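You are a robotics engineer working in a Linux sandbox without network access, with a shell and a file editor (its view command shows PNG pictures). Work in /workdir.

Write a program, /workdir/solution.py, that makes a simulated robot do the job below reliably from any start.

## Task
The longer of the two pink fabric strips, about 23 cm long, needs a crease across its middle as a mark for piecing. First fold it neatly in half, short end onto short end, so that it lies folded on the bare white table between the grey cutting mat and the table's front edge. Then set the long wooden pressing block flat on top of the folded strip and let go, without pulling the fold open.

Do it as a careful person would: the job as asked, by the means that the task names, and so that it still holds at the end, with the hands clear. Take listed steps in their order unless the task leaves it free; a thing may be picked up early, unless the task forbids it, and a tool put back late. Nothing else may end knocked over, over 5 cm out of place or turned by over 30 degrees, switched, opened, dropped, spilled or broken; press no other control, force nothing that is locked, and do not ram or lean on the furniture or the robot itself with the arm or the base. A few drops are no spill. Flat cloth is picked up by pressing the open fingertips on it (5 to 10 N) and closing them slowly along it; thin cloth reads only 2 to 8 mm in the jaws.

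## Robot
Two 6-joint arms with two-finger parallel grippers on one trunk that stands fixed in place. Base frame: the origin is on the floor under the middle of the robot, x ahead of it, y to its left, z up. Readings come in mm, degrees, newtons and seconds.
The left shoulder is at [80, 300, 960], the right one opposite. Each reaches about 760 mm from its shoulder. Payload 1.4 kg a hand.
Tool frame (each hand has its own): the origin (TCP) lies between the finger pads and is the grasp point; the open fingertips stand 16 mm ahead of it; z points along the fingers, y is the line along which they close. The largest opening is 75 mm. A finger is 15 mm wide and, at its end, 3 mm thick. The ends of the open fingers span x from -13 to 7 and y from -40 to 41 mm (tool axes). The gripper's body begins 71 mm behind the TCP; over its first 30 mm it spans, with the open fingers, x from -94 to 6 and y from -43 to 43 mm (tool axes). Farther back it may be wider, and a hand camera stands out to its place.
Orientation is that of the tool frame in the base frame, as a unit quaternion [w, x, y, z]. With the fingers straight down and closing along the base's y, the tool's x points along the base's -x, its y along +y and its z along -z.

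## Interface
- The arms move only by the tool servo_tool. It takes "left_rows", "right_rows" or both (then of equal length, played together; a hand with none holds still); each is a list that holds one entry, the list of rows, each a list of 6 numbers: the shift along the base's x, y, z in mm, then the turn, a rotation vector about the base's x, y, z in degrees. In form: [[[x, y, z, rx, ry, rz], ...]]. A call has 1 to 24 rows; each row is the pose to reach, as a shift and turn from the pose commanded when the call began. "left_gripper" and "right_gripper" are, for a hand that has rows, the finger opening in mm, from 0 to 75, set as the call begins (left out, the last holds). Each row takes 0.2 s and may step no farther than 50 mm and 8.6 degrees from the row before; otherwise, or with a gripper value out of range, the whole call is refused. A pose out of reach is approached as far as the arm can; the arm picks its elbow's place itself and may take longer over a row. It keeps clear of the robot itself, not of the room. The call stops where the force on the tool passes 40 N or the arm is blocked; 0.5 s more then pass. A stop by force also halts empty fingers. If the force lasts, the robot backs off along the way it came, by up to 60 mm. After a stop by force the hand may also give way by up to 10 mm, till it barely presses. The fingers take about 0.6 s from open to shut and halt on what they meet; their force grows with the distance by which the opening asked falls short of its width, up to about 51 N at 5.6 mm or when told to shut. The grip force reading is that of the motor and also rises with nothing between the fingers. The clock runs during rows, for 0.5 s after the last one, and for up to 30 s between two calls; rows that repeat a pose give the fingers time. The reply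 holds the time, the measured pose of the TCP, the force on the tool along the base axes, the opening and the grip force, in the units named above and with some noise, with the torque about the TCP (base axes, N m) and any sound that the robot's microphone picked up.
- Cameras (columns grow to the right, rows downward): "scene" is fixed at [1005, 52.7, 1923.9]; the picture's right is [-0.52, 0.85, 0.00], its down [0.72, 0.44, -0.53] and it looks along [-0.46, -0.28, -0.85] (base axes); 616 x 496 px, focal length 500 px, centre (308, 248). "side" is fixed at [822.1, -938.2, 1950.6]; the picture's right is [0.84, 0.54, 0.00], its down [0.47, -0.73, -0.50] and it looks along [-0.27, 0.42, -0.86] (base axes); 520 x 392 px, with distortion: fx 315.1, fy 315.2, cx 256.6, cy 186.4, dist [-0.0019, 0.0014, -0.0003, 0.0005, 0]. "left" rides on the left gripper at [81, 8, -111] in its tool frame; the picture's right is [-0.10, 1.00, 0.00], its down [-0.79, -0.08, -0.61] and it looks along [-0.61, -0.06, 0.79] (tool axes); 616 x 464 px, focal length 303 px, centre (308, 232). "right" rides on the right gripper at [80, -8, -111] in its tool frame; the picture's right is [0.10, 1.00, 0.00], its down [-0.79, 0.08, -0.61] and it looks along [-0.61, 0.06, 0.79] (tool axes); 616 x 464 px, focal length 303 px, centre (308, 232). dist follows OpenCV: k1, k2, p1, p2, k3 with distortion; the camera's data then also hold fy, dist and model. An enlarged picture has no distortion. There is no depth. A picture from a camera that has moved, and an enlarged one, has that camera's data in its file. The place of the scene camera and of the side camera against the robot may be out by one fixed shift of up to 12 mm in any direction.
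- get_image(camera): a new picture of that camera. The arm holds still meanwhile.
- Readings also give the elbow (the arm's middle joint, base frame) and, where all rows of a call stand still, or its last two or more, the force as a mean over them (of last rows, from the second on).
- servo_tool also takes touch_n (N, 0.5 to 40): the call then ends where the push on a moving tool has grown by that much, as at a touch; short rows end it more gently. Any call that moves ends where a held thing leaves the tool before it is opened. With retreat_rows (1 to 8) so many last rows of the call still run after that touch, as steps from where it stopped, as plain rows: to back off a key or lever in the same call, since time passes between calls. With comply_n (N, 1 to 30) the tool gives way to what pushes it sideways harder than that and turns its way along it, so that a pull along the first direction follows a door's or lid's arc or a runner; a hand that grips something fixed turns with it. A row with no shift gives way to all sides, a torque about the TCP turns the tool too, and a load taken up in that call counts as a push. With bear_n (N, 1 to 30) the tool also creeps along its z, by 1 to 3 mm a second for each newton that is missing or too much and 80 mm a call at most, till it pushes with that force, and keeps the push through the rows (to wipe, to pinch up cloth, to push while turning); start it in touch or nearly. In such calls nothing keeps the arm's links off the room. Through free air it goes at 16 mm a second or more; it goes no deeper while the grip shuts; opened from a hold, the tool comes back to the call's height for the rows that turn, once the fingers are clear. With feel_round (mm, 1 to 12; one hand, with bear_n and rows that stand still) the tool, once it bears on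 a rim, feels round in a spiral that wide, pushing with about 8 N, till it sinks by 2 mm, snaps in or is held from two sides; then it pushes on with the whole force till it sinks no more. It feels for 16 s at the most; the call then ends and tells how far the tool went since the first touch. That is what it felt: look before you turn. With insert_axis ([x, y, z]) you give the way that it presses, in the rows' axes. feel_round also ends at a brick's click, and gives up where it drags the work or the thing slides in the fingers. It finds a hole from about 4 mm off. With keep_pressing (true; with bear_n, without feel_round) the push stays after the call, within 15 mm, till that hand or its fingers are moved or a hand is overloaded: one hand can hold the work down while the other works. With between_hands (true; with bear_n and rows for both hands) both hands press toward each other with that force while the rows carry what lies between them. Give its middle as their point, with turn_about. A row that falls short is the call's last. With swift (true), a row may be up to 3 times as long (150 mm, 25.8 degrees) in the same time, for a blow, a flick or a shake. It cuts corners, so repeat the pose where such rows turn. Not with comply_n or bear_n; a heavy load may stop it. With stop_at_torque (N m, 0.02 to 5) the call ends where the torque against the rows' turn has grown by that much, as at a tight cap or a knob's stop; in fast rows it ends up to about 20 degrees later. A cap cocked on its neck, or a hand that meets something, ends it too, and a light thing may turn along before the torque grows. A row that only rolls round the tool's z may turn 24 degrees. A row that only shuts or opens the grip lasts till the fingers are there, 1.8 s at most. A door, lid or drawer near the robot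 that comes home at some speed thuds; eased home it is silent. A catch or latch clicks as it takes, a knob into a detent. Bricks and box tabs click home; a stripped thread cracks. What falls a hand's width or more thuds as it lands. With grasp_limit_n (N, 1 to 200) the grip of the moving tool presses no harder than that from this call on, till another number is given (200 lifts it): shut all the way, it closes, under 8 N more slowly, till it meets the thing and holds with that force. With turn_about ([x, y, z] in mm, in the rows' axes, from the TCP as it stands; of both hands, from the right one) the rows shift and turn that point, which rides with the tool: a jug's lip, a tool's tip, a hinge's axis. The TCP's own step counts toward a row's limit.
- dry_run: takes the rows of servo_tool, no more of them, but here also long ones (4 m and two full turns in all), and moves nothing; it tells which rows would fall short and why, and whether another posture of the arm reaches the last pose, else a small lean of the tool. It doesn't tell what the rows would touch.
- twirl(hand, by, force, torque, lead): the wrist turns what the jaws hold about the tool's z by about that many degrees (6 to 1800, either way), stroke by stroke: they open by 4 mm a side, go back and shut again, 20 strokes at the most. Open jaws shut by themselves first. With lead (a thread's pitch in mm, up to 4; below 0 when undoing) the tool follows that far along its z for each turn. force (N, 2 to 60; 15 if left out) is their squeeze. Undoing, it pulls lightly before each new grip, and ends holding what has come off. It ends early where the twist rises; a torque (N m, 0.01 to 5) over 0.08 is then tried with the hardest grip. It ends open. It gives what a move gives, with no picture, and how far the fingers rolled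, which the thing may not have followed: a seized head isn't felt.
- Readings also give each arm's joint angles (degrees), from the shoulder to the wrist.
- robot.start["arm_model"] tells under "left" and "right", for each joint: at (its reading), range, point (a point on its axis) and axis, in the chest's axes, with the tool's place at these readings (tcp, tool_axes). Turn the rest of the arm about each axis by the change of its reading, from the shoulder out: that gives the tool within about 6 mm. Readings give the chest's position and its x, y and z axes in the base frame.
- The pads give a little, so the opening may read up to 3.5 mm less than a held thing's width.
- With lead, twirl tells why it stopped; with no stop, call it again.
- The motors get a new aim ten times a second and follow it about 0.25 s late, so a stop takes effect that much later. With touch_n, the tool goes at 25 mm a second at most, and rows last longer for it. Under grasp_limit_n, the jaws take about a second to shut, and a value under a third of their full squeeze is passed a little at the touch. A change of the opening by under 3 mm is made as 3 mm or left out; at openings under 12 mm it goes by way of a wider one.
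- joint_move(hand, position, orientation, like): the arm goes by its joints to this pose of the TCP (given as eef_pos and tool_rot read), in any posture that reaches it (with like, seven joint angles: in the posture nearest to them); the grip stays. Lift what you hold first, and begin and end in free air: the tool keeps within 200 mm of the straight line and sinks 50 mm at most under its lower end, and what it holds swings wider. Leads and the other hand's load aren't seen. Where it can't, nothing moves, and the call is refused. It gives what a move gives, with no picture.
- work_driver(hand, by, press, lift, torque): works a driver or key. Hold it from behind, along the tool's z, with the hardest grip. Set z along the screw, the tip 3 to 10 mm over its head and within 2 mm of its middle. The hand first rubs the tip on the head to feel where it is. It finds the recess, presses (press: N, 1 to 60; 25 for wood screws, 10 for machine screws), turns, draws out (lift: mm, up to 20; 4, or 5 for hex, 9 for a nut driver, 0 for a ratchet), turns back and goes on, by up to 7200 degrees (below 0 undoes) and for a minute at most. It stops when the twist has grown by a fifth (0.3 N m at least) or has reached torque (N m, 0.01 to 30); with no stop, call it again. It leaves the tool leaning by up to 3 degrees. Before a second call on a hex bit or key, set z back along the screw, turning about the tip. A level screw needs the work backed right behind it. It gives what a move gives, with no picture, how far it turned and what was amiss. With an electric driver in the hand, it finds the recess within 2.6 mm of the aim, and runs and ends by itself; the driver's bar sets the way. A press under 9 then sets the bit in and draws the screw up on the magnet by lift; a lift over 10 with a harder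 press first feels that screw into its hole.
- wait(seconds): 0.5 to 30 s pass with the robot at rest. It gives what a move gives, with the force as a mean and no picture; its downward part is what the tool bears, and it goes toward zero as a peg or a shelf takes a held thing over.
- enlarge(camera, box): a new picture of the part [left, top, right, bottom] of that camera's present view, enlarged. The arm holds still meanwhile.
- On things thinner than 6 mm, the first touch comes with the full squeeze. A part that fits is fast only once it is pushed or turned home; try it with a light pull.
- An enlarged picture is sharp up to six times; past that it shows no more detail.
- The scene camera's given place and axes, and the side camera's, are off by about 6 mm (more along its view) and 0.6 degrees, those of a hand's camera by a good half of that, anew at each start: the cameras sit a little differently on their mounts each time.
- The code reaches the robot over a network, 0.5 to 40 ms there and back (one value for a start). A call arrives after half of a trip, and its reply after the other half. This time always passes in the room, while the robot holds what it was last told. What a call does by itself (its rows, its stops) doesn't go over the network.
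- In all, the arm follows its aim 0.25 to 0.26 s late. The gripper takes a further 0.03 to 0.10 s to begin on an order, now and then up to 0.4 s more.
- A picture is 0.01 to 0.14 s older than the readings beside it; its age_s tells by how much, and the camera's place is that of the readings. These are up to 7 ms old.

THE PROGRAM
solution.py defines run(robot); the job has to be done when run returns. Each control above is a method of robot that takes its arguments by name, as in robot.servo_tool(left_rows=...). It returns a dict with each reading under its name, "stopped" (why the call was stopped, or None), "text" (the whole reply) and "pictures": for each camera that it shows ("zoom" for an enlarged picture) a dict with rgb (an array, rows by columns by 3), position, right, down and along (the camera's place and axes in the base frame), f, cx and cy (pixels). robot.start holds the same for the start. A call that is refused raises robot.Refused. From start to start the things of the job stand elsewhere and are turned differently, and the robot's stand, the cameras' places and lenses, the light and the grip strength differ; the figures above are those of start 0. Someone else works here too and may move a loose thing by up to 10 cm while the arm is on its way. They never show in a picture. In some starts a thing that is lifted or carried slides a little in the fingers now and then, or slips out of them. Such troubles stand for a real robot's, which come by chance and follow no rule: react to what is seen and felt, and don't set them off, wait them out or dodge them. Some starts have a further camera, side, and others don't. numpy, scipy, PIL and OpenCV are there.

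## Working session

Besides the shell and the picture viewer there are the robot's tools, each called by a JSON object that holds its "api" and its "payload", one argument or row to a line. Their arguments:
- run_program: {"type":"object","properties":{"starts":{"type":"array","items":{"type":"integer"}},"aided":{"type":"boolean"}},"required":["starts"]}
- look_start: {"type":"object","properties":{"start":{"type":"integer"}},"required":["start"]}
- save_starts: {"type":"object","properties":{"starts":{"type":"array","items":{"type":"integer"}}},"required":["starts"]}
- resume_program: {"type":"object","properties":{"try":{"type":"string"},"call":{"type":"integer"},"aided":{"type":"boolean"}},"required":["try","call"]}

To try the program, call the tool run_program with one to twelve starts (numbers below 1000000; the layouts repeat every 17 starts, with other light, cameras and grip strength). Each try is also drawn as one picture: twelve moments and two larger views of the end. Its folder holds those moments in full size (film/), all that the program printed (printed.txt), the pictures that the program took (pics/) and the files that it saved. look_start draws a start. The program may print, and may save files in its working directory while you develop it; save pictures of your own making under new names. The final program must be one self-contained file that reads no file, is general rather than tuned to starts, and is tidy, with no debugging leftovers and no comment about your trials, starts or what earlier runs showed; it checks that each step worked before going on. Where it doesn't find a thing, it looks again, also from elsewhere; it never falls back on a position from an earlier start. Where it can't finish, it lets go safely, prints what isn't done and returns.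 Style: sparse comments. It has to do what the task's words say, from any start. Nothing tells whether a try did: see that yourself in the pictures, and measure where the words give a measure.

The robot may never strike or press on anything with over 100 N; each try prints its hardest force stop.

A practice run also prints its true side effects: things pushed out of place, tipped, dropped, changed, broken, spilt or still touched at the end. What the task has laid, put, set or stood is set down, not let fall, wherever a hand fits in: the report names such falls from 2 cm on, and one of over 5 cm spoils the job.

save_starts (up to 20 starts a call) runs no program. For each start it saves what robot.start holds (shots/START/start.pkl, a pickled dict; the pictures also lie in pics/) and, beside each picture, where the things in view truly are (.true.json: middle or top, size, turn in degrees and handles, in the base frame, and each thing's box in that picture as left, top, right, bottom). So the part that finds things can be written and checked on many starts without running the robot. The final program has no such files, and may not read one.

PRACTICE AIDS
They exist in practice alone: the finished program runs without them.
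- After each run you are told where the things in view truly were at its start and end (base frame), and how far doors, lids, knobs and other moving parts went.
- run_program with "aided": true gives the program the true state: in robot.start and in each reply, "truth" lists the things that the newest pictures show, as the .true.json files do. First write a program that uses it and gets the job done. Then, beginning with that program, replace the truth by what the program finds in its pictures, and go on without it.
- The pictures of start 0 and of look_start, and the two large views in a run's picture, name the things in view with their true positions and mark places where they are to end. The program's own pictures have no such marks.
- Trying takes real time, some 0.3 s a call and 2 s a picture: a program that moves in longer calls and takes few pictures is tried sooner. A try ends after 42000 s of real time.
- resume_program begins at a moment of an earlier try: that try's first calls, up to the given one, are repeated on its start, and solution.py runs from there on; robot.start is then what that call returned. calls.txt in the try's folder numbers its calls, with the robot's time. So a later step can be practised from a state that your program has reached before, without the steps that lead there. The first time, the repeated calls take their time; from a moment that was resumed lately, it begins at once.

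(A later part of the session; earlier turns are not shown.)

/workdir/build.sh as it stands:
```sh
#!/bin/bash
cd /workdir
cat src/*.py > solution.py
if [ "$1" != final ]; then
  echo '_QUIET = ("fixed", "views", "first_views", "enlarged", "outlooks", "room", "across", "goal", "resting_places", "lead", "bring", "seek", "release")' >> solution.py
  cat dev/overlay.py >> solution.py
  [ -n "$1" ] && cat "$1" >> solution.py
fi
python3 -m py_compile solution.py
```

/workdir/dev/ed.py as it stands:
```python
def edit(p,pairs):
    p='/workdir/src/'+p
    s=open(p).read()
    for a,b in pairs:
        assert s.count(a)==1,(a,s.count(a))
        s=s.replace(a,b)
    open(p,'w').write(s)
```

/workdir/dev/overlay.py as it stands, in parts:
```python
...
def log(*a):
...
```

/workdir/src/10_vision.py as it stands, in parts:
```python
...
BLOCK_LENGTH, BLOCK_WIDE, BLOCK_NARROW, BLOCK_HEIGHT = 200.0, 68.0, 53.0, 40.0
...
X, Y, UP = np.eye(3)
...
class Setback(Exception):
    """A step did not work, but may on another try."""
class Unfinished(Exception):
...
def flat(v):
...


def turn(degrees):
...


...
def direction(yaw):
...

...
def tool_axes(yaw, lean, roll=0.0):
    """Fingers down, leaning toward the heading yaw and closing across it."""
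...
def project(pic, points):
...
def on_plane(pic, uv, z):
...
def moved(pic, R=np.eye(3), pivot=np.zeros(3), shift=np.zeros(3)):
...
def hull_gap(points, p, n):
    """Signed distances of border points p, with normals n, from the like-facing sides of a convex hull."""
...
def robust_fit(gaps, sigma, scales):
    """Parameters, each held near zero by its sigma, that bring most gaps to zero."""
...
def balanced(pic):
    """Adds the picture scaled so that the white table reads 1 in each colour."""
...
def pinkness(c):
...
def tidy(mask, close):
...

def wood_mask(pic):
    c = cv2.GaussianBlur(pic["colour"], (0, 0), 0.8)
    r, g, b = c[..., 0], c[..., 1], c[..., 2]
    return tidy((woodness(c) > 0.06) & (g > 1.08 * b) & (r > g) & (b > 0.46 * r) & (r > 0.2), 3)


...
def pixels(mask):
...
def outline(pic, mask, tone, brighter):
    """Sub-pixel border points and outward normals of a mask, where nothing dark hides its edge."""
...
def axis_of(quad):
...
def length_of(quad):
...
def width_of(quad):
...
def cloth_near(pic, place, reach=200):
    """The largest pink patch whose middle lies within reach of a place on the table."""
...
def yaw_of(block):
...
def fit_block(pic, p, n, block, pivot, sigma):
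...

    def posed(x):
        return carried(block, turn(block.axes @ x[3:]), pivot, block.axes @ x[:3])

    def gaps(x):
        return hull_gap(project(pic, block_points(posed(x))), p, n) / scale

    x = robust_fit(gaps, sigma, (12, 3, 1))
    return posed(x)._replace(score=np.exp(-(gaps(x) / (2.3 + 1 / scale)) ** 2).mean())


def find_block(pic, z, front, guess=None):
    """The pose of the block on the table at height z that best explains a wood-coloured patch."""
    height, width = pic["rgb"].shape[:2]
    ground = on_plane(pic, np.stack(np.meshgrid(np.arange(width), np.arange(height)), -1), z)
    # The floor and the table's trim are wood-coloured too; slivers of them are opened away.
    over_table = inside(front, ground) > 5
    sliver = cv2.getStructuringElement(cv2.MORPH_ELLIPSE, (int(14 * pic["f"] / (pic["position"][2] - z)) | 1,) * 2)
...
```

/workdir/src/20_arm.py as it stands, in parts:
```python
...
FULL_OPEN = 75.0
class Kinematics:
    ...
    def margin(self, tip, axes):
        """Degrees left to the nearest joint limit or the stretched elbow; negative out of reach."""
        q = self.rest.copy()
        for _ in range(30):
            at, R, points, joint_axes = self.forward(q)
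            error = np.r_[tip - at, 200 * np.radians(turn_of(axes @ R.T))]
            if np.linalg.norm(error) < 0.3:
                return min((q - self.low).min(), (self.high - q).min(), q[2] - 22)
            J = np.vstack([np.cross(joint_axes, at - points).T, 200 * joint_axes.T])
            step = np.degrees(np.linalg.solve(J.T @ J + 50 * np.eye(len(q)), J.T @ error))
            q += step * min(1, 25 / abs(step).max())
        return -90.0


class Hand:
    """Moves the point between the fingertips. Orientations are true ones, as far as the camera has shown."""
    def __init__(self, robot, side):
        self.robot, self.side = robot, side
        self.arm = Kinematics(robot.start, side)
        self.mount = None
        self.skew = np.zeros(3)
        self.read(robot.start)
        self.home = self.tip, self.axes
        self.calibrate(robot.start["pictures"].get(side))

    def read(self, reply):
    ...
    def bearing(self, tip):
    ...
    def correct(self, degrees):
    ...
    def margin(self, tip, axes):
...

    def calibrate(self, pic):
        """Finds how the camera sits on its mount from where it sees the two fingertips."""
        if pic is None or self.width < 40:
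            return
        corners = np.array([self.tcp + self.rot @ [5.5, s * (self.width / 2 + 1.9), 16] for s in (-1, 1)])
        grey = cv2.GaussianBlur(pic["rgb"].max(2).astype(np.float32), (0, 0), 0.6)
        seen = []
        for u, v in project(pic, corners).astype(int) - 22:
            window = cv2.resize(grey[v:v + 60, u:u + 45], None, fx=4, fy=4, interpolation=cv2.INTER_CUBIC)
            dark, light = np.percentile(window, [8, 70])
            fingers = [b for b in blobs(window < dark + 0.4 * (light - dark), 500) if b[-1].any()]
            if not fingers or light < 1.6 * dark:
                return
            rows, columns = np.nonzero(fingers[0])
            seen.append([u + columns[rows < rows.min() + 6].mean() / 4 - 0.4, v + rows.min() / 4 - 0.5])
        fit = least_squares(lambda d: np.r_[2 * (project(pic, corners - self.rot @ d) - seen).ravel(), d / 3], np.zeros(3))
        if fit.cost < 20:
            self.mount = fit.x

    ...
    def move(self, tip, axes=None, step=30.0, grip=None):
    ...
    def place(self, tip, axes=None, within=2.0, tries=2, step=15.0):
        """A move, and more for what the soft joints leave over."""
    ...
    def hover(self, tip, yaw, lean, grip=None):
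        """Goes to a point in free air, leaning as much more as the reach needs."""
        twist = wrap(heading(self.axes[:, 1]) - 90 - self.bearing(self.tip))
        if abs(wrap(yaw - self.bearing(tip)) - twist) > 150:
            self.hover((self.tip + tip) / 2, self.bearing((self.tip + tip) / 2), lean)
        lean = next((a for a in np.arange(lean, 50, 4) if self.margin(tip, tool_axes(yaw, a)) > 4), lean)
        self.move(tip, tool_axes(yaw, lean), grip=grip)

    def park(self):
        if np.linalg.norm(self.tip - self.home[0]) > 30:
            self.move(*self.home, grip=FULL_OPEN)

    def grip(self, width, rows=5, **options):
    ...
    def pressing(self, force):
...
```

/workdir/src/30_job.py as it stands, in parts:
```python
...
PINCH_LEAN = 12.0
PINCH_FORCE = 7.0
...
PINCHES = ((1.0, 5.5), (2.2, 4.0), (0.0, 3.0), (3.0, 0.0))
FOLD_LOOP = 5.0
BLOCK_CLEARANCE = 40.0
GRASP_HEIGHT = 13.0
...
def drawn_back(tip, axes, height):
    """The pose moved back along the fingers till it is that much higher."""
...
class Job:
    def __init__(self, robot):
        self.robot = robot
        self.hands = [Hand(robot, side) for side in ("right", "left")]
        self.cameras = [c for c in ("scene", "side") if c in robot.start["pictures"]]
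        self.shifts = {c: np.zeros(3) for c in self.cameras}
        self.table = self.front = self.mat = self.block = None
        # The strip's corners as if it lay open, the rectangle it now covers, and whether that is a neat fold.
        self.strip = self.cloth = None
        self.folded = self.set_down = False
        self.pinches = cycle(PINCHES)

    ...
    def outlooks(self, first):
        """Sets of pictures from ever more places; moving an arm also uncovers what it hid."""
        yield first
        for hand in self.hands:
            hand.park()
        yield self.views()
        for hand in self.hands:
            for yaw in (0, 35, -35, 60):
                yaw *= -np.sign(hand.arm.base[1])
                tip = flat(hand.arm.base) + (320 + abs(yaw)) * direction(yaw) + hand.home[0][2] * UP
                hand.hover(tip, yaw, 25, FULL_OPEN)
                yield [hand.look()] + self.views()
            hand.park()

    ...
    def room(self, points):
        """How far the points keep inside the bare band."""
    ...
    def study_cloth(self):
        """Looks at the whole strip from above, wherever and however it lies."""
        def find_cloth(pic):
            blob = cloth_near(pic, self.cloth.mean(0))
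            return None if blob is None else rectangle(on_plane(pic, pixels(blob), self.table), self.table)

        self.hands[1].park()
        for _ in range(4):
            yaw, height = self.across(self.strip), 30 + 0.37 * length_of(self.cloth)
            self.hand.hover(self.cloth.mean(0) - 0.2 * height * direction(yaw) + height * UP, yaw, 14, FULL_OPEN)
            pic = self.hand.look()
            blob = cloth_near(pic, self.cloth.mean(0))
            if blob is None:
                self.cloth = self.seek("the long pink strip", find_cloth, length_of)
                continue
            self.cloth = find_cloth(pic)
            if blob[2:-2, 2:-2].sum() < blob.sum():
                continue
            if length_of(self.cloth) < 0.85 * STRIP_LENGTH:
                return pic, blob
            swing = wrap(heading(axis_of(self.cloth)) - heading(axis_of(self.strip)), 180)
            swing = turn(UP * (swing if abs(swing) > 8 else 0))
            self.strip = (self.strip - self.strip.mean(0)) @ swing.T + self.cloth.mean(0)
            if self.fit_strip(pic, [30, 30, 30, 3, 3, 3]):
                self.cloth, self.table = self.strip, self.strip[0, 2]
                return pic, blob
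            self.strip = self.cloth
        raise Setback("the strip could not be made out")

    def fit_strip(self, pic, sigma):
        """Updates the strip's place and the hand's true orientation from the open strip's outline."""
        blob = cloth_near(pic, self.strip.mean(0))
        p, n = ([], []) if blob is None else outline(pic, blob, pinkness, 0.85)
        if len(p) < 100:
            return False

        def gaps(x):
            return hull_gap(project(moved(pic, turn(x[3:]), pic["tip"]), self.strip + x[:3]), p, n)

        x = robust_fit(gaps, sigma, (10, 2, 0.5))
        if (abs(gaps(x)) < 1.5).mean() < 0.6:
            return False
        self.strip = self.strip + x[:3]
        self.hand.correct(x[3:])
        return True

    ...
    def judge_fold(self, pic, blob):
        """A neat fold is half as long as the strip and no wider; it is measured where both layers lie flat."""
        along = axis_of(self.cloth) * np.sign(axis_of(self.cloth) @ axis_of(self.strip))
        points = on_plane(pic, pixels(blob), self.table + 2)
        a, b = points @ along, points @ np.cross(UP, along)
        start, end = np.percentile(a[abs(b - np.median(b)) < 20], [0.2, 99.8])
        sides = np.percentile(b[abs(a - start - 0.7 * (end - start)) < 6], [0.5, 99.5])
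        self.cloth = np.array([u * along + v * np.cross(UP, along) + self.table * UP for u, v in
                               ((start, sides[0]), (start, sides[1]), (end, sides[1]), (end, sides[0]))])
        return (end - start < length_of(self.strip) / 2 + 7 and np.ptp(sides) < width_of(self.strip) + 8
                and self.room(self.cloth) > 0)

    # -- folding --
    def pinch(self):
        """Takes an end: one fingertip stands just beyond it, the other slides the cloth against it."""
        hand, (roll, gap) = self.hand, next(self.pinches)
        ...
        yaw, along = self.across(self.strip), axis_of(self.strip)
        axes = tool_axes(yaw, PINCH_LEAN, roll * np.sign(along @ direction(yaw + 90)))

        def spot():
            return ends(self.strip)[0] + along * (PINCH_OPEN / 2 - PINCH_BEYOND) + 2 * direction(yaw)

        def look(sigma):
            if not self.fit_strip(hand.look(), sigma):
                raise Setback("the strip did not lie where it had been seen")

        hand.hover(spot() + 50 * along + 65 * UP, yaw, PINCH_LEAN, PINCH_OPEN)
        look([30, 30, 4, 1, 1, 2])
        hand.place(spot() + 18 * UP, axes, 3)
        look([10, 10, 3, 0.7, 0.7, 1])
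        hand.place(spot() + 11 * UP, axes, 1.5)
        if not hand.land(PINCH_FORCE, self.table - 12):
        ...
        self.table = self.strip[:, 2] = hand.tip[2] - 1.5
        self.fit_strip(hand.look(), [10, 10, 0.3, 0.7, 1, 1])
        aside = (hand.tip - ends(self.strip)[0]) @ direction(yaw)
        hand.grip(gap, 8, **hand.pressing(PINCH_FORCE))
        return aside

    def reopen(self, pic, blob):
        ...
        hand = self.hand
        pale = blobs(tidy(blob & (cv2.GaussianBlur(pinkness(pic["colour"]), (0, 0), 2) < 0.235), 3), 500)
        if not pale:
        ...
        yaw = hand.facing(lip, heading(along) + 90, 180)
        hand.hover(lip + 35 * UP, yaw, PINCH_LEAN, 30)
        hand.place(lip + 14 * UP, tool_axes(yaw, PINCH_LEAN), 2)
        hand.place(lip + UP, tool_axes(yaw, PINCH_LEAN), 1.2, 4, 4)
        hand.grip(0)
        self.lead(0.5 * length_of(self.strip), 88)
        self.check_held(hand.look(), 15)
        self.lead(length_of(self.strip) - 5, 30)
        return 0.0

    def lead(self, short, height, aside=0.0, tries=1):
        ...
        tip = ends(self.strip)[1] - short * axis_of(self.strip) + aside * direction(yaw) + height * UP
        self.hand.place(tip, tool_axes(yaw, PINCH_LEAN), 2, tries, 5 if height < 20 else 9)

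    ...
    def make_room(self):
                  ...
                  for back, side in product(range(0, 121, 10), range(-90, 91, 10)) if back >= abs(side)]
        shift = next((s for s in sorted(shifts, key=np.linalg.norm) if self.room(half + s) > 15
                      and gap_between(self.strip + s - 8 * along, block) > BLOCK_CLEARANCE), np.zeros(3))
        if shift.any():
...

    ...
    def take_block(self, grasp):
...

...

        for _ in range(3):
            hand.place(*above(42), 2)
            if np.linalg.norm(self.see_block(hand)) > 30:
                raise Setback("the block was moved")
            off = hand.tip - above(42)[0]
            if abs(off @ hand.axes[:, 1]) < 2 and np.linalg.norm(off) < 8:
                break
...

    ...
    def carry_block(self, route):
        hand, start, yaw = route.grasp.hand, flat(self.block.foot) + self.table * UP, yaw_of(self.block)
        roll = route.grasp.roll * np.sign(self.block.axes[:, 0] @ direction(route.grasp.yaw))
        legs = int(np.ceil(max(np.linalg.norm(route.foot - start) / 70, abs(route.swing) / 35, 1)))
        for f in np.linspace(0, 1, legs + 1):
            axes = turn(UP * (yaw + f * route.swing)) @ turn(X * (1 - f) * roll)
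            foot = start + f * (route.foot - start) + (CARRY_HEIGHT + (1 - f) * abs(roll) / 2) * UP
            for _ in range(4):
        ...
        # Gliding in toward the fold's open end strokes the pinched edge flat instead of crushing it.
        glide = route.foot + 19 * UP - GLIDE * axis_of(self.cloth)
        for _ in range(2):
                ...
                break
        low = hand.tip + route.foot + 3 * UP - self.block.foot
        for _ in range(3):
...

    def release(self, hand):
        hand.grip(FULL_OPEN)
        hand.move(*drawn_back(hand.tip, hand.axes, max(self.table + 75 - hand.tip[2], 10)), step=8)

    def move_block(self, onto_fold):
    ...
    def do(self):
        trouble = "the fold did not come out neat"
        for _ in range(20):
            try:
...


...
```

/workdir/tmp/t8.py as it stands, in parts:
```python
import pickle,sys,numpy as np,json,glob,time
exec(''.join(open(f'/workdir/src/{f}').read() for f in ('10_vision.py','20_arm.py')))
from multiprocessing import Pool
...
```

```bash
cd /workdir && sed -n '/> judge_fold/,$p' runs/018_start224/log.txt | grep -E "^!|> plan|TRUE wood|held_block|judge|let_go|take_block|b=4|g=0|g=75.*n=5|see_block" | cut -c1-135 | head -90
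```

```text
> judge_fold -> True mid=[ 459.7 -277.7  878.7] yaw=94.9 L=-3.4 W=-0.6
> plan -> ((right, 94.48, 10, 0, 0), [459.7, -277.7, 878.7], 0.46) 
    TRUE wooden pr ([517, -59, 900], -85, 0)
> see_block -> [91.1, 24.1, -0.1] Block([517.3, -56.4, 875.8] yaw -84.3 tilt [0. 0.] s 0.97) skew=[ 0.8 -2.5 -0.5]
> plan -> ((left, -84.26, 42, 0, 0), [437.6, -47.7, 878.7], -5.74) 
> see_block -> [4.9, -15.7, 16.6] Block([522.1, -72.1, 892.4] yaw -82.7 tilt [ 0. -0.] s 0.97) skew=[1.1 3.6 0. ]
> plan -> ((left, -82.71, 42, 0, 0), [437.6, -47.7, 878.7], -7.29) 
> see_block -> [-7.7, 3.3, -4.1] Block([514.4, -68.8, 888.3] yaw -83.1 tilt [-0.  0.] s 0.98) skew=[1. 2. 0.]
> see_block -> [0.0, 1.4, -1.7] Block([514.5, -67.4, 886.6] yaw -83.1 tilt [-0. -0.] s 0.98) skew=[1.3 2.2 0. ]
  #54 t=57.9 l n=6 d=[0. 0. 0. 0. 0. 0.] g=0.0 b=None tcp=[514.6, -62.1, 910.5] F=[-4.16, 3.21, 0.19] w=59.4/55.0  
    TRUE wooden pr ([519, -59, 900], -84, 0)
> take_block -> None 
    TRUE wooden pr ([514, -54, 905], -84, 3)
> held_block -> Block([510.0, -63.4, 893.7] yaw -82.2 tilt [-1.9  2.4] s 0.97) 
    TRUE wooden pr ([517, -59, 901], -84, 1)
> held_block -> Block([514.5, -69.0, 891.1] yaw -82.3 tilt [-0.7 -0.1] s 0.93) 
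    TRUE wooden pr ([519, -60, 932], -85, 2)
> held_block -> Block([517.7, -68.6, 921.4] yaw -82.8 tilt [ 1. -1.] s 0.92) 
    TRUE wooden pr ([516, -58, 920], -85, 0)
> held_block -> Block([514.2, -66.8, 909.2] yaw -83.0 tilt [-0.2  0. ] s 0.93) 
    TRUE wooden pr ([481, -45, 907], -88, 1)
> held_block -> Block([477.5, -54.2, 897.2] yaw -86.0 tilt [-0.7  0.9] s 0.94) 
    TRUE wooden pr ([479, -48, 915], -89, 0)
> held_block -> Block([476.4, -57.6, 904.5] yaw -86.7 tilt [0.  0.1] s 0.92) 
    TRUE wooden pr ([442, -38, 926], -92, 0)
> held_block -> Block([439.5, -47.4, 915.5] yaw -89.7 tilt [-0.2 -0.2] s 0.91) 
    TRUE wooden pr ([439, -57, 922], -93, 2)
> held_block -> Block([436.2, -67.2, 910.9] yaw -90.9 tilt [ 1.1 -1.6] s 0.91) 
    TRUE wooden pr ([441, -55, 907], -93, 0)
> held_block -> Block([437.5, -64.7, 895.6] yaw -90.4 tilt [-0.   0.3] s 0.92) 
    TRUE wooden pr ([441, -52, 900], -93, 1)
    TRUE wooden pr ([441, -50, 901], -93, 1)
    TRUE wooden pr ([442, -47, 901], -94, 2)
  #76 t=75.3 l n=6 d=[0. 0. 0. 0. 0. 0.] g=None b=4.0 tcp=[440.6, -43.2, 911.1] F=[3.31, -4.21, 3.67] w=58.9/53.7  
    TRUE wooden pr ([440, -47, 900], -93, 0)
> see_block -> [2.3, -8.3, -0.3] Block([439.8, -56.0, 878.4] yaw -91.2 tilt [ 0. -0.] s 0.97) skew=[1.7 3.1 0. ]
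> plan -> ((right, 88.80, 10, 0, 0), [459.7, -277.7, 878.7], 6.13) 
> see_block -> [-0.1, 9.3, -2.9] Block([439.7, -46.7, 875.5] yaw -92.9 tilt [-0.  0.] s 0.97) skew=[-0.2 -2.4 -0.5]
> plan -> ((right, 87.09, 10, 0, 0), [459.7, -277.7, 878.7], 7.85) 
> see_block -> [0.7, 1.7, 2.5] Block([440.4, -45.0, 878.0] yaw -92.9 tilt [ 0. -0.] s 0.98) skew=[ 0.6 -2.1 -0.5]
  #90 t=97.1 r n=6 d=[0. 0. 0. 0. 0. 0.] g=0.0 b=None tcp=[441.2, -51.8, 906.5] F=[1.56, 0.67, -0.12] w=58.9/56.0  
    TRUE wooden pr ([440, -47, 900], -94, 0)
> take_block -> None 
    TRUE wooden pr ([438, -49, 910], -94, 1)
> held_block -> Block([438.4, -46.4, 888.8] yaw -93.0 tilt [-0.4 -0.4] s 0.86) 
    TRUE wooden pr ([439, -48, 927], -94, 0)
> held_block -> Block([440.0, -45.0, 905.3] yaw -92.9 tilt [-0.1 -0.1] s 0.90) 
! carry_block: Setback('the block slid in the fingers')
  #95 t=102.0 r n=6 d=[0. 0. 0. 0. 0. 0.] g=None b=4.0 tcp=[440.3, -52.0, 926.0] F=[8.79, 5.77, -0.61] w=58.9/56.0  
    TRUE wooden pr ([438, -49, 903], -94, 1)
  #96 t=103.8 r n=6 d=[0. 0. 0. 0. 0. 0.] g=None b=4.0 tcp=[439.4, -52.2, 921.9] F=[10.86, 7.11, 1.47] w=58.9/56.0  
    TRUE wooden pr ([438, -49, 900], -94, 0)
  #97 t=105.5 r n=6 d=[0. 0. 0. 0. 0. 0.] g=None b=4.0 tcp=[439.2, -52.2, 921.8] F=[8.59, 5.68, 3.29] w=58.9/55.5  
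    TRUE wooden pr ([438, -49, 900], -93, 0)
    TRUE wooden pr ([438, -49, 900], -94, 0)
> let_go -> None 
> judge_fold -> True mid=[ 458.  -279.3  878.7] yaw=95.2 L=-3.8 W=-1.8
> plan -> ((right, 87.09, 10, 0, 0), [458.0, -279.3, 878.7], 8.09) 
> see_block -> [-0.7, -2.6, -2.4] Block([436.8, -49.5, 876.3] yaw -92.9 tilt [-0.  0.] s 0.97) skew=[-0.2 -2.2 -0.5]
> plan -> ((right, 87.11, 10, 0, 0), [458.0, -279.3, 878.7], 8.07) 
> see_block -> [0.9, 2.2, 1.1] Block([437.7, -47.4, 877.4] yaw -93.0 tilt [ 0. -0.] s 0.98) skew=[ 0.6 -2.  -0.5]
  #111 t=125.8 r n=6 d=[0. 0. 0. 0. 0. 0.] g=0.0 b=None tcp=[438.1, -54.1, 905.8] F=[-4.35, -3.62, 0.53] w=58.9/55.7  
    TRUE wooden pr ([437, -49, 900], -94, 0)
> take_block -> None 
    TRUE wooden pr ([435, -50, 919], -94, 2)
> held_block -> Block([434.8, -51.1, 898.8] yaw -93.1 tilt [-1.1 -1. ] s 0.93) 
    TRUE wooden pr ([438, -47, 925], -94, 1)
> held_block -> Block([438.3, -48.0, 904.8] yaw -93.0 tilt [-0.4 -0.3] s 0.94) 
    TRUE wooden pr ([441, -93, 900], -92, 0)
! carry_block: Setback('the right arm was stopped in row 5 (right hand): the held thing left the tool; the commanded pose is now the me
> let_go -> None 
> judge_fold -> True mid=[ 457.7 -278.2  878.7] yaw=95.3 L=-3.7 W=-2.2
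> plan -> ((right, 89.00, 10, 0, 0), [457.7, -278.2, 878.7], 6.27) 
> see_block -> [-3.8, -7.8, -2.5] Block([439.8, -93.0, 876.2] yaw -91.2 tilt [-0.  0.] s 0.97) skew=[-0.  -2.3 -0.5]
> plan -> ((right, 88.78, 10, 0, 0), [457.7, -278.2, 878.7], 6.49) 
> see_block -> [0.9, 2.0, 0.7] Block([440.7, -91.0, 876.9] yaw -91.3 tilt [ 0. -0.] s 0.98) skew=[ 0.7 -2.  -0.5]
  #131 t=150.4 r n=6 d=[0. 0. 0. 0. 0. 0.] g=0.0 b=None tcp=[441.3, -96.5, 903.6] F=[1.21, 0.25, 1.94] w=58.9/56.2  
    TRUE wooden pr ([440, -93, 900], -92, 0)
> take_block -> None 
    TRUE wooden pr ([436, -95, 920], -92, 1)
> held_block -> Block([435.6, -95.2, 899.0] yaw -91.2 tilt [-0.9 -0.6] s 0.92) 
    TRUE wooden pr ([442, -90, 930], -92, 1)
> held_block -> Block([441.4, -90.0, 908.7] yaw -91.1 tilt [-0.4 -0.2] s 0.93) 
    TRUE wooden pr ([446, -152, 923], -90, 1)
> held_block -> Block([445.3, -153.1, 901.6] yaw -89.7 tilt [-0.9 -0.7] s 0.94) 
    TRUE wooden pr ([446, -153, 928], -89, 1)
> held_block -> Block([445.5, -153.5, 906.2] yaw -88.8 tilt [-0.6  0.2] s 0.97) 
    TRUE wooden pr ([455, -215, 935], -87, 1)
> held_block -> Block([454.6, -214.7, 912.2] yaw -86.7 tilt [0.6 0.5] s 0.94) 
    TRUE wooden pr ([460, -280, 931], -85, 1)
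```

```bash
cd /workdir && cat > tmp/t14.py <<'E'
import pickle,numpy as np,cv2,glob,sys,json,re,ast
exec(open('src/10_vision.py').read())
ims=[]
for r in sorted(sum([glob.glob(f'runs/{p}_*') for p in sys.argv[1:]],[])):
    L=open(r+'/log.txt').read().splitlines(); P={p[0]:p for p in pickle.load(open(r+'/pics.pkl','rb'))}
    n=None
    for i,l in enumerate(L):
        m=re.match(r'  #(\d+) get_image (right|left)',l)
        if m: n=int(m[1])
        if 'TRUE long' in l: q,top=ast.literal_eval(l.split('pink ')[1]); q=np.array(q,float)
        if l.startswith('> judge_fold'):
            m=re.search(r'mid=\[(.*)\] yaw=(\S+) L=(\S+)',l); mid=np.array(m[1].split(),float); along=direction(float(m[2]))
            pic=balanced(P[n][1]); blob=cloth_near(pic,mid)
            tone=cv2.GaussianBlur(pinkness(pic['colour']),(0,0),2)
            core=ndimage.binary_erosion(blob,iterations=3)
            pts=on_plane(pic,pixels(core),mid[2]+2); a=(pts-mid)@along; b=(pts-mid)@np.cross(UP,along); t=tone[core]
            base=np.median(t[(abs(a)<25)&(abs(b)<20)])
            deep=(t>base+0.07)&(a>0)&(abs(b)<22)
            area=deep.sum()/((abs(a-45)<5)&(abs(b)<22)).sum()*10
            print(r[5:],f'rel {(q[:2].mean(0)-q[2:].mean(0))@along:+.0f} L={m[3]} base {base:.3f} max {np.percentile(t,99.5):.3f} exposed {area:.1f}')
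            u,v=project(pic,mid).astype(int); ims.append(cv2.copyMakeBorder(pic['rgb'],100,100,100,100,0)[v+25:v+175,u-25:u+225,::-1])
while len(ims)%7: ims.append(0*ims[0])
cv2.imwrite('tmp/a.png',np.vstack([np.hstack(ims[i:i+7]) for i in range(0,len(ims),7)]))
E
python3 tmp/t14.py 013 017 018
```

```text
013_start205 rel +2 L=-1.9 base 0.173 max 0.359 exposed 0.0
013_start210 rel -1 L=-2.9 base 0.167 max 0.334 exposed 1.0
013_start212 rel +1 L=-3.6 base 0.170 max 0.351 exposed 0.5
013_start213 rel -3 L=-3.5 base 0.156 max 0.332 exposed 1.8
017_start221 rel -14 L=3.5 base 0.142 max 0.359 exposed 14.9
017_start222 rel -10 L=2.6 base 0.163 max 0.367 exposed 10.2
017_start223 rel -12 L=1.9 base 0.172 max 0.371 exposed 9.8
017_start224 rel -9 L=1.1 base 0.169 max 0.358 exposed 8.6
017_start225 rel -12 L=2.7 base 0.165 max 0.370 exposed 12.3
017_start226 rel -10 L=3.2 base 0.155 max 0.358 exposed 12.3
017_start227 rel -9 L=2.3 base 0.163 max 0.357 exposed 9.4
017_start228 rel -14 L=2.5 base 0.169 max 0.369 exposed 13.1
017_start229 rel -12 L=3.0 base 0.170 max 0.375 exposed 12.1
018_start223 rel -6 L=-0.2 base 0.173 max 0.349 exposed 5.4
018_start224 rel -2 L=-3.4 base 0.170 max 0.326 exposed 1.2
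018_start224 rel -2 L=-3.8 base 0.170 max 0.330 exposed 1.1
018_start224 rel -2 L=-3.7 base 0.169 max 0.326 exposed 1.0
018_start230 rel -4 L=-1.9 base 0.129 max 0.359 exposed 9.4
018_start231 rel -6 L=0.0 base 0.136 max 0.349 exposed 8.6
018_start232 rel -2 L=-2.6 base 0.161 max 0.346 exposed 1.9
018_start233 rel -112 L=51.7 base 0.342 max 0.381 exposed 0.0
018_start233 rel -3 L=-1.8 base 0.169 max 0.340 exposed 0.4
018_start234 rel -1 L=-4.2 base 0.155 max 0.330 exposed 1.0
018_start235 rel -18 L=1.8 base 0.168 max 0.366 exposed 15.2
018_start235 rel -18 L=1.2 base 0.170 max 0.366 exposed 15.1
018_start236 rel -4 L=-1.2 base 0.161 max 0.343 exposed 4.1
018_start237 rel -4 L=-1.3 base 0.173 max 0.357 exposed 3.5
```

View /workdir/tmp/a.png

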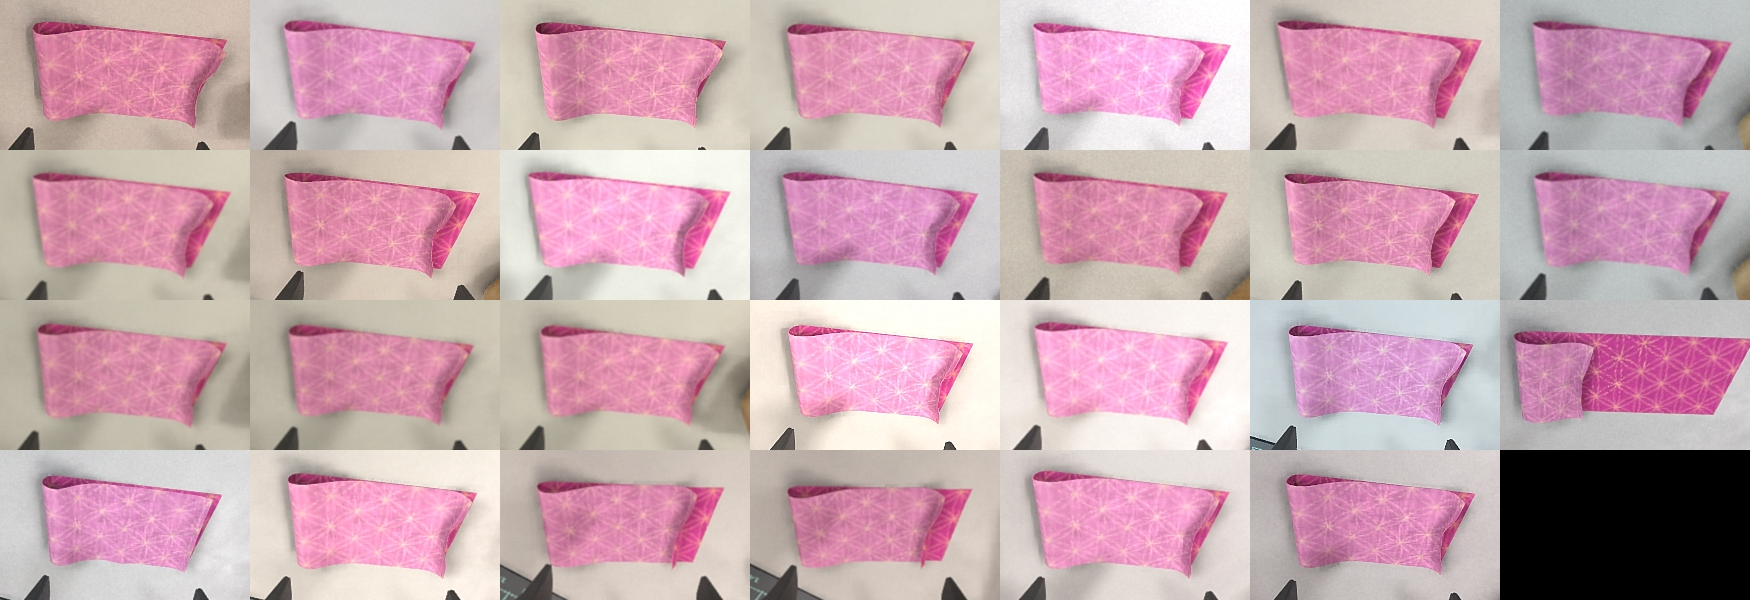

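```bash
cd /workdir && sed -n '/> take_block/,/> carry_block/p' runs/018_start233/log.txt | tail -32 | grep -v get_image | cut -c1-150
```

```text
> held_block -> Block([449.6, -96.9, 914.5] yaw 151.5 tilt [-0.5  0.8] s 0.95) 
  #74 t=79.6 r n=5 d=[ -0.1 -60.3  -3.8   0.4   1.4 -22.1] g=None b=None tcp=[446.1, -155.4, 940.9] F=[8.7, 4.0, -1.5] w=58.9/52.6  
    TRUE wooden pr ([444, -157, 932], 129, 1)
> held_block -> Block([449.9, -158.1, 912.1] yaw 129.3 tilt [0.2 1.2] s 0.93) 
  #76 t=81.2 r n=5 d=[  0.3 -59.8  -1.4   1.5   0.7 -22.1] g=None b=None tcp=[448.4, -215.1, 941.1] F=[9.2, 2.6, -0.9] w=58.9/52.4  
    TRUE wooden pr ([445, -216, 932], 107, 1)
> held_block -> Block([450.3, -218.3, 912.1] yaw 107.2 tilt [-0.1  0.6] s 0.94) 
  #78 t=82.8 r n=5 d=[  3.9 -17.5 -12.5   0.5   0.1  -0. ] g=None b=None tcp=[450.2, -233.5, 929.1] F=[4.6, 1.9, -1.9] w=58.9/52.8  
    TRUE wooden pr ([447, -234, 921], 106, 1)
> held_block -> Block([452.3, -236.4, 899.8] yaw 106.6 tilt [0.  0.4] s 0.93) 
  #80 t=85.2 r n=9 d=[ -3.6  18.  -16.3   0.    0.    0. ] g=None b=None tcp=[445.8, -218.4, 916.1] F=[3.4, 1.2, -2.1] w=58.9/52.2  
    TRUE long pink ([[403, -178, 883], [464, -161, 885], [460, -162, 880], [399, -173, 880]], 888)
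    TRUE wooden pr ([443, -221, 908], 106, 1)
  #81 t=86.1 r n=2 d=[-1.   3.1 -3.3  0.   0.   0. ] g=None b=None tcp=[445.6, -215.0, 914.0] F=[2.5, 0.2, -1.9] w=58.9/52.7  
    TRUE long pink ([[394, -183, 883], [453, -161, 885], [461, -163, 880], [399, -174, 880]], 886)
    TRUE wooden pr ([443, -218, 906], 106, 1)
  #82 t=87.8 r n=6 d=[0. 0. 0. 0. 0. 0.] g=None b=4.0 tcp=[445.8, -214.8, 908.9] F=[5.79, 1.49, 1.88] w=58.9/51.6  
    TRUE long pink ([[393, -183, 880], [451, -158, 881], [461, -164, 880], [400, -174, 880]], 881)
    TRUE wooden pr ([443, -217, 901], 106, 0)
  #83 t=89.6 r n=6 d=[0. 0. 0. 0. 0. 0.] g=None b=4.0 tcp=[445.7, -214.9, 908.3] F=[5.32, 1.77, 3.12] w=58.9/52.6  
    TRUE long pink ([[393, -184, 880], [451, -158, 881], [461, -164, 880], [400, -175, 880]], 881)
  #84 t=91.3 r n=6 d=[0. 0. 0. 0. 0. 0.] g=None b=4.0 tcp=[445.6, -214.1, 907.5] F=[4.01, 1.38, 3.58] w=59.0/52.4  
    TRUE long pink ([[393, -184, 880], [451, -159, 881], [461, -164, 880], [400, -175, 880]], 881)
    TRUE wooden pr ([443, -216, 901], 106, 0)
  #85 t=93.0 r n=6 d=[0. 0. 0. 0. 0. 0.] g=None b=4.0 tcp=[445.4, -214.2, 907.3] F=[4.41, 1.32, 3.45] w=59.0/52.9  
  #86 t=94.8 r n=5 d=[0. 0. 0. 0. 0. 0.] g=75.0 b=None tcp=[445.9, -214.0, 906.1] F=[2.92, 0.93, 2.05] w=75.0/0.1  
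    TRUE long pink ([[392, -184, 880], [451, -159, 881], [461, -164, 880], [400, -175, 880]], 881)
  #87 t=97.1 r n=9 d=[-8.4 21.3 64.6  0.1  0.1  0. ] g=None b=None tcp=[438.2, -193.5, 961.4] F=[-1.9, -0.1, -2.8] w=75.0/0.0  
> carry_block -> None 
```

```bash
cd /workdir && PYTHONPATH=dev python3 - <<'E'
from ed import edit
edit('10_vision.py',[
("""def wood_mask(pic):""",'''def face_up(pic):
    """Where the cloth shows its deep pink face, not its pale back."""
    return cv2.GaussianBlur(pinkness(pic["colour"]), (0, 0), 2) > 0.25


def wood_mask(pic):'''),
])
edit('20_arm.py',[
("q[2] - 22)","q[2] - 28)"),
("""    def calibrate(self, pic):""",'''    def eased(self, tip, axes, toward=None):
        """The orientation, tilted toward a heading, or away from the shoulder, as far as the reach needs."""
        hinge = np.cross(direction(self.bearing(tip) if toward is None else toward), UP)
        tilted = (turn(hinge * angle) @ axes for angle in range(0, 40, 3))
        return next((a for a in tilted if self.margin(tip, a) > 6), axes)

    def calibrate(self, pic):'''),
('''        """Goes to a point in free air, leaning as much more as the reach needs."""
''','''        """Goes to a point in free air without winding the wrist past its stop."""
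'''),
("""        lean = next((a for a in np.arange(lean, 50, 4) if self.margin(tip, tool_axes(yaw, a)) > 4), lean)
        self.move(tip, tool_axes(yaw, lean), grip=grip)
""","""        self.move(tip, self.eased(tip, tool_axes(yaw, lean)), grip=grip)
"""),
("""        if np.linalg.norm(self.tip - self.home[0]) > 30:
            self.move(*self.home, grip=FULL_OPEN)
""","""        if np.linalg.norm(self.tip - self.home) > 30:
            self.hover(self.home, self.bearing(self.home), 5, FULL_OPEN)
"""),
("self.home = self.tip, self.axes","self.home = self.tip"),
])
edit('30_job.py',[
("hand.home[0][2] * UP","hand.home[2] * UP"),
("self.folded = self.set_down = False","self.handled = self.folded = self.set_down = False"),
("if self.fit_strip(pic, [30, 30, 30, 3, 3, 3]):\n                self.cloth, self.table = self.strip, self.strip[0, 2]","if self.fit_strip(pic, 30, 30, 3, 3):\n                self.cloth, self.table = self.strip, self.strip[0, 2]"),
("""    def fit_strip(self, pic, sigma):
        \"\"\"Updates the strip's place and the hand's true orientation from the open strip's outline.\"\"\"
""","""    def fit_strip(self, pic, shift, rise, tilt, twist):
        \"\"\"Updates the strip's place and the hand's true orientation, each within its doubt, from the outline.\"\"\"
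"""),
("""        def gaps(x):
            return hull_gap(project(moved(pic, turn(x[3:]), pic["tip"]), self.strip + x[:3]), p, n)

        x = robust_fit(gaps, sigma, (10, 2, 0.5))
        if (abs(gaps(x)) < 1.5).mean() < 0.6:
            return False
        self.strip = self.strip + x[:3]
        self.hand.correct(x[3:])
""","""        def posed(x):
            middle = self.strip.mean(0)
            rumpled = self.strip + np.outer([x[7], x[7], 0, 0], axis_of(self.strip))
            return (rumpled - middle) @ turn(UP * x[6]).T + middle + x[:3]

        def gaps(x):
            return hull_gap(project(moved(pic, turn(x[3:6]), pic["tip"]), posed(x)), p, n)

        # Once the strip has been handled the table's height is known, but not the strip's turn or length.
        rise, twist, swing, rumple = (0.3, 0.3, 8, 6) if self.handled else (rise, twist, 0.01, 0.01)
        x = robust_fit(gaps, [shift, shift, rise, tilt, tilt, twist, swing, rumple], (10, 2, 0.5))
        if (abs(gaps(x)) < 1.5).mean() < 0.6:
            return False
        self.strip = posed(x)
        self.hand.correct(x[3:6])
"""),
('''        """A neat fold is half as long as the strip and no wider; it is measured where both layers lie flat."""''',
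 '''        """A neat fold is half as long as the strip, no wider, and shows next to nothing of the lower layer."""'''),
("""        return (end - start < length_of(self.strip) / 2 + 7 and np.ptp(sides) < width_of(self.strip) + 8
                and self.room(self.cloth) > 0)
""","""        middle = abs(b - sides.mean()) < 20
        uncovered = 10 * face_up(pic)[blob][middle & (a > start + 20)].sum() / (middle & (abs(a - end + 20) < 5)).sum()
        neat = end - start < length_of(self.strip) / 2 + 7 and np.ptp(sides) < width_of(self.strip) + 8
        if neat and uncovered > UNCOVERED:
            # The crease is right, so the missing cloth is tucked up in the pinched end.
            tucked = length_of(self.strip) - (2 * (end - start) - uncovered + 6)
            self.strip[:2] += axis_of(self.strip) * np.clip(tucked, 0, 15)
        return neat and uncovered <= UNCOVERED and self.room(self.cloth) > 0
"""),
("FOLD_LOOP = 5.0\n","FOLD_LOOP = 4.5\nUNCOVERED = 13.0\n"),
("BLOCK_CLEARANCE = 40.0","BLOCK_CLEARANCE = 32.0"),
("""        axes = tool_axes(yaw, PINCH_LEAN, roll * np.sign(along @ direction(yaw + 90)))

""","""
"""),
("""        def look(sigma):
            if not self.fit_strip(hand.look(), sigma):
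                raise Setback("the strip did not lie where it had been seen")

""","""        def look(*doubts):
            if not self.fit_strip(hand.look(), *doubts):
                raise Setback("the strip did not lie where it had been seen")

        axes = tool_axes(yaw, PINCH_LEAN, roll * np.sign(along @ direction(yaw + 90)))
        axes = hand.eased(spot() + 18 * UP, axes, yaw)
"""),
("look([30, 30, 4, 1, 1, 2])","look(30, 4, 1, 2)"),
("look([10, 10, 3, 0.7, 0.7, 1])","look(10, 3, 0.7, 1)"),
("hand.place(spot() + 11 * UP, axes, 1.5)","hand.place(spot() + (15 if self.handled else 11) * UP, axes, 1.5)"),
("self.fit_strip(hand.look(), [10, 10, 0.3, 0.7, 1, 1])","self.fit_strip(hand.look(), 10, 0.3, 0.8, 1)"),
("        hand.grip(gap, 8, **hand.pressing(PINCH_FORCE))\n","        self.handled = True\n        hand.grip(gap, 8, **hand.pressing(PINCH_FORCE))\n"),
("""tidy(blob & (cv2.GaussianBlur(pinkness(pic["colour"]), (0, 0), 2) < 0.235), 3)""","""tidy(blob & ~face_up(pic), 3)"""),
("""        hand.hover(lip + 35 * UP, yaw, PINCH_LEAN, 30)
        hand.place(lip + 14 * UP, tool_axes(yaw, PINCH_LEAN), 2)
        hand.place(lip + UP, tool_axes(yaw, PINCH_LEAN), 1.2, 4, 4)
        hand.grip(0)
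""","""        axes = hand.eased(lip + 14 * UP, tool_axes(yaw, PINCH_LEAN), yaw)
        hand.hover(lip + 35 * UP, yaw, PINCH_LEAN, 30)
        hand.place(lip + 14 * UP, axes, 2)
        hand.place(lip + UP, axes, 1.2, 4, 4)
        aside = (hand.tip - lip) @ direction(yaw)
        hand.grip(0)
"""),
("        return 0.0\n","        return aside\n"),
("""        self.hand.place(tip, tool_axes(yaw, PINCH_LEAN), 2, tries""","""        self.hand.place(tip, self.hand.eased(tip, tool_axes(yaw, PINCH_LEAN), yaw), 2, tries"""),
("""        shift = next((s for s in sorted(shifts, key=np.linalg.norm) if self.room(half + s) > 15
""","""        shifts.sort(key=lambda s: np.linalg.norm(s) + 0.3 * max(s @ self.front.inward, 0))
        shift = next((s for s in shifts if self.room(half + s) > 15
"""),
("""        hand, start, yaw = route.grasp.hand, flat(self.block.foot) + self.table * UP, yaw_of(self.block)
""","""        # The block's foot tells how high this hand reads the table.
        hand, yaw, ground = route.grasp.hand, yaw_of(self.block), max(self.block.foot[2], self.table) * UP
        start, end = flat(self.block.foot) + ground, flat(route.foot) + ground
"""),
("np.linalg.norm(route.foot - start) / 70","np.linalg.norm(end - start) / 70"),
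("start + f * (route.foot - start) +","start + f * (end - start) +"),
("glide = route.foot + 19 * UP","glide = end + 19 * UP"),
("low = hand.tip + route.foot + 3 * UP","low = hand.tip + end + 3 * UP"),
("""        hand.move(*drawn_back(hand.tip, hand.axes, max(self.table + 75 - hand.tip[2], 10)), step=8)
""","""        for _ in range(3):
            tip, axes = drawn_back(hand.tip, hand.axes, max(self.table + 75 - hand.tip[2], 10))
            hand.move(tip, hand.eased(tip, axes), 8)
            if hand.tip[2] > self.table + BLOCK_HEIGHT + 20:
                break
"""),
("for _ in range(20):","for _ in range(30):"),
])
E
cat > dev/p_gap.py <<'E'
_S = int(_os.getcwd().split("start")[-1])
PINCHES = ((1.0, (0.0, 3.0, 4.0)[_S % 3]),) + PINCHES[1:]
E
./build.sh dev/p_gap.py; python3 - <<'E'
import pickle,numpy as np
src=open('/workdir/solution.py').read().split('# ======== dev')[0]
exec(src)
class R: start=pickle.load(open('/workdir/shots/0/start.pkl','rb'))
for side in ('right','left'):
    h=Hand(R,side); a=h.eased(h.home,tool_axes(h.bearing(h.home),5)); print(a[:,2].round(2),h.margin(h.home,a))
    t=np.array([560,np.sign(h.home[1])*300,950.]); a=h.eased(t,tool_axes(0,12),0); print(a[:,2].round(2),h.margin(t,a))
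E
```

```text
[ 0.1  -0.09 -0.99] 7.142906909391982
[ 0.31  0.   -0.95] 7.567583540487561
[ 0.14  0.   -0.99] 7.5407178566284045
[ 0.31  0.   -0.95] 7.701171555067795
```

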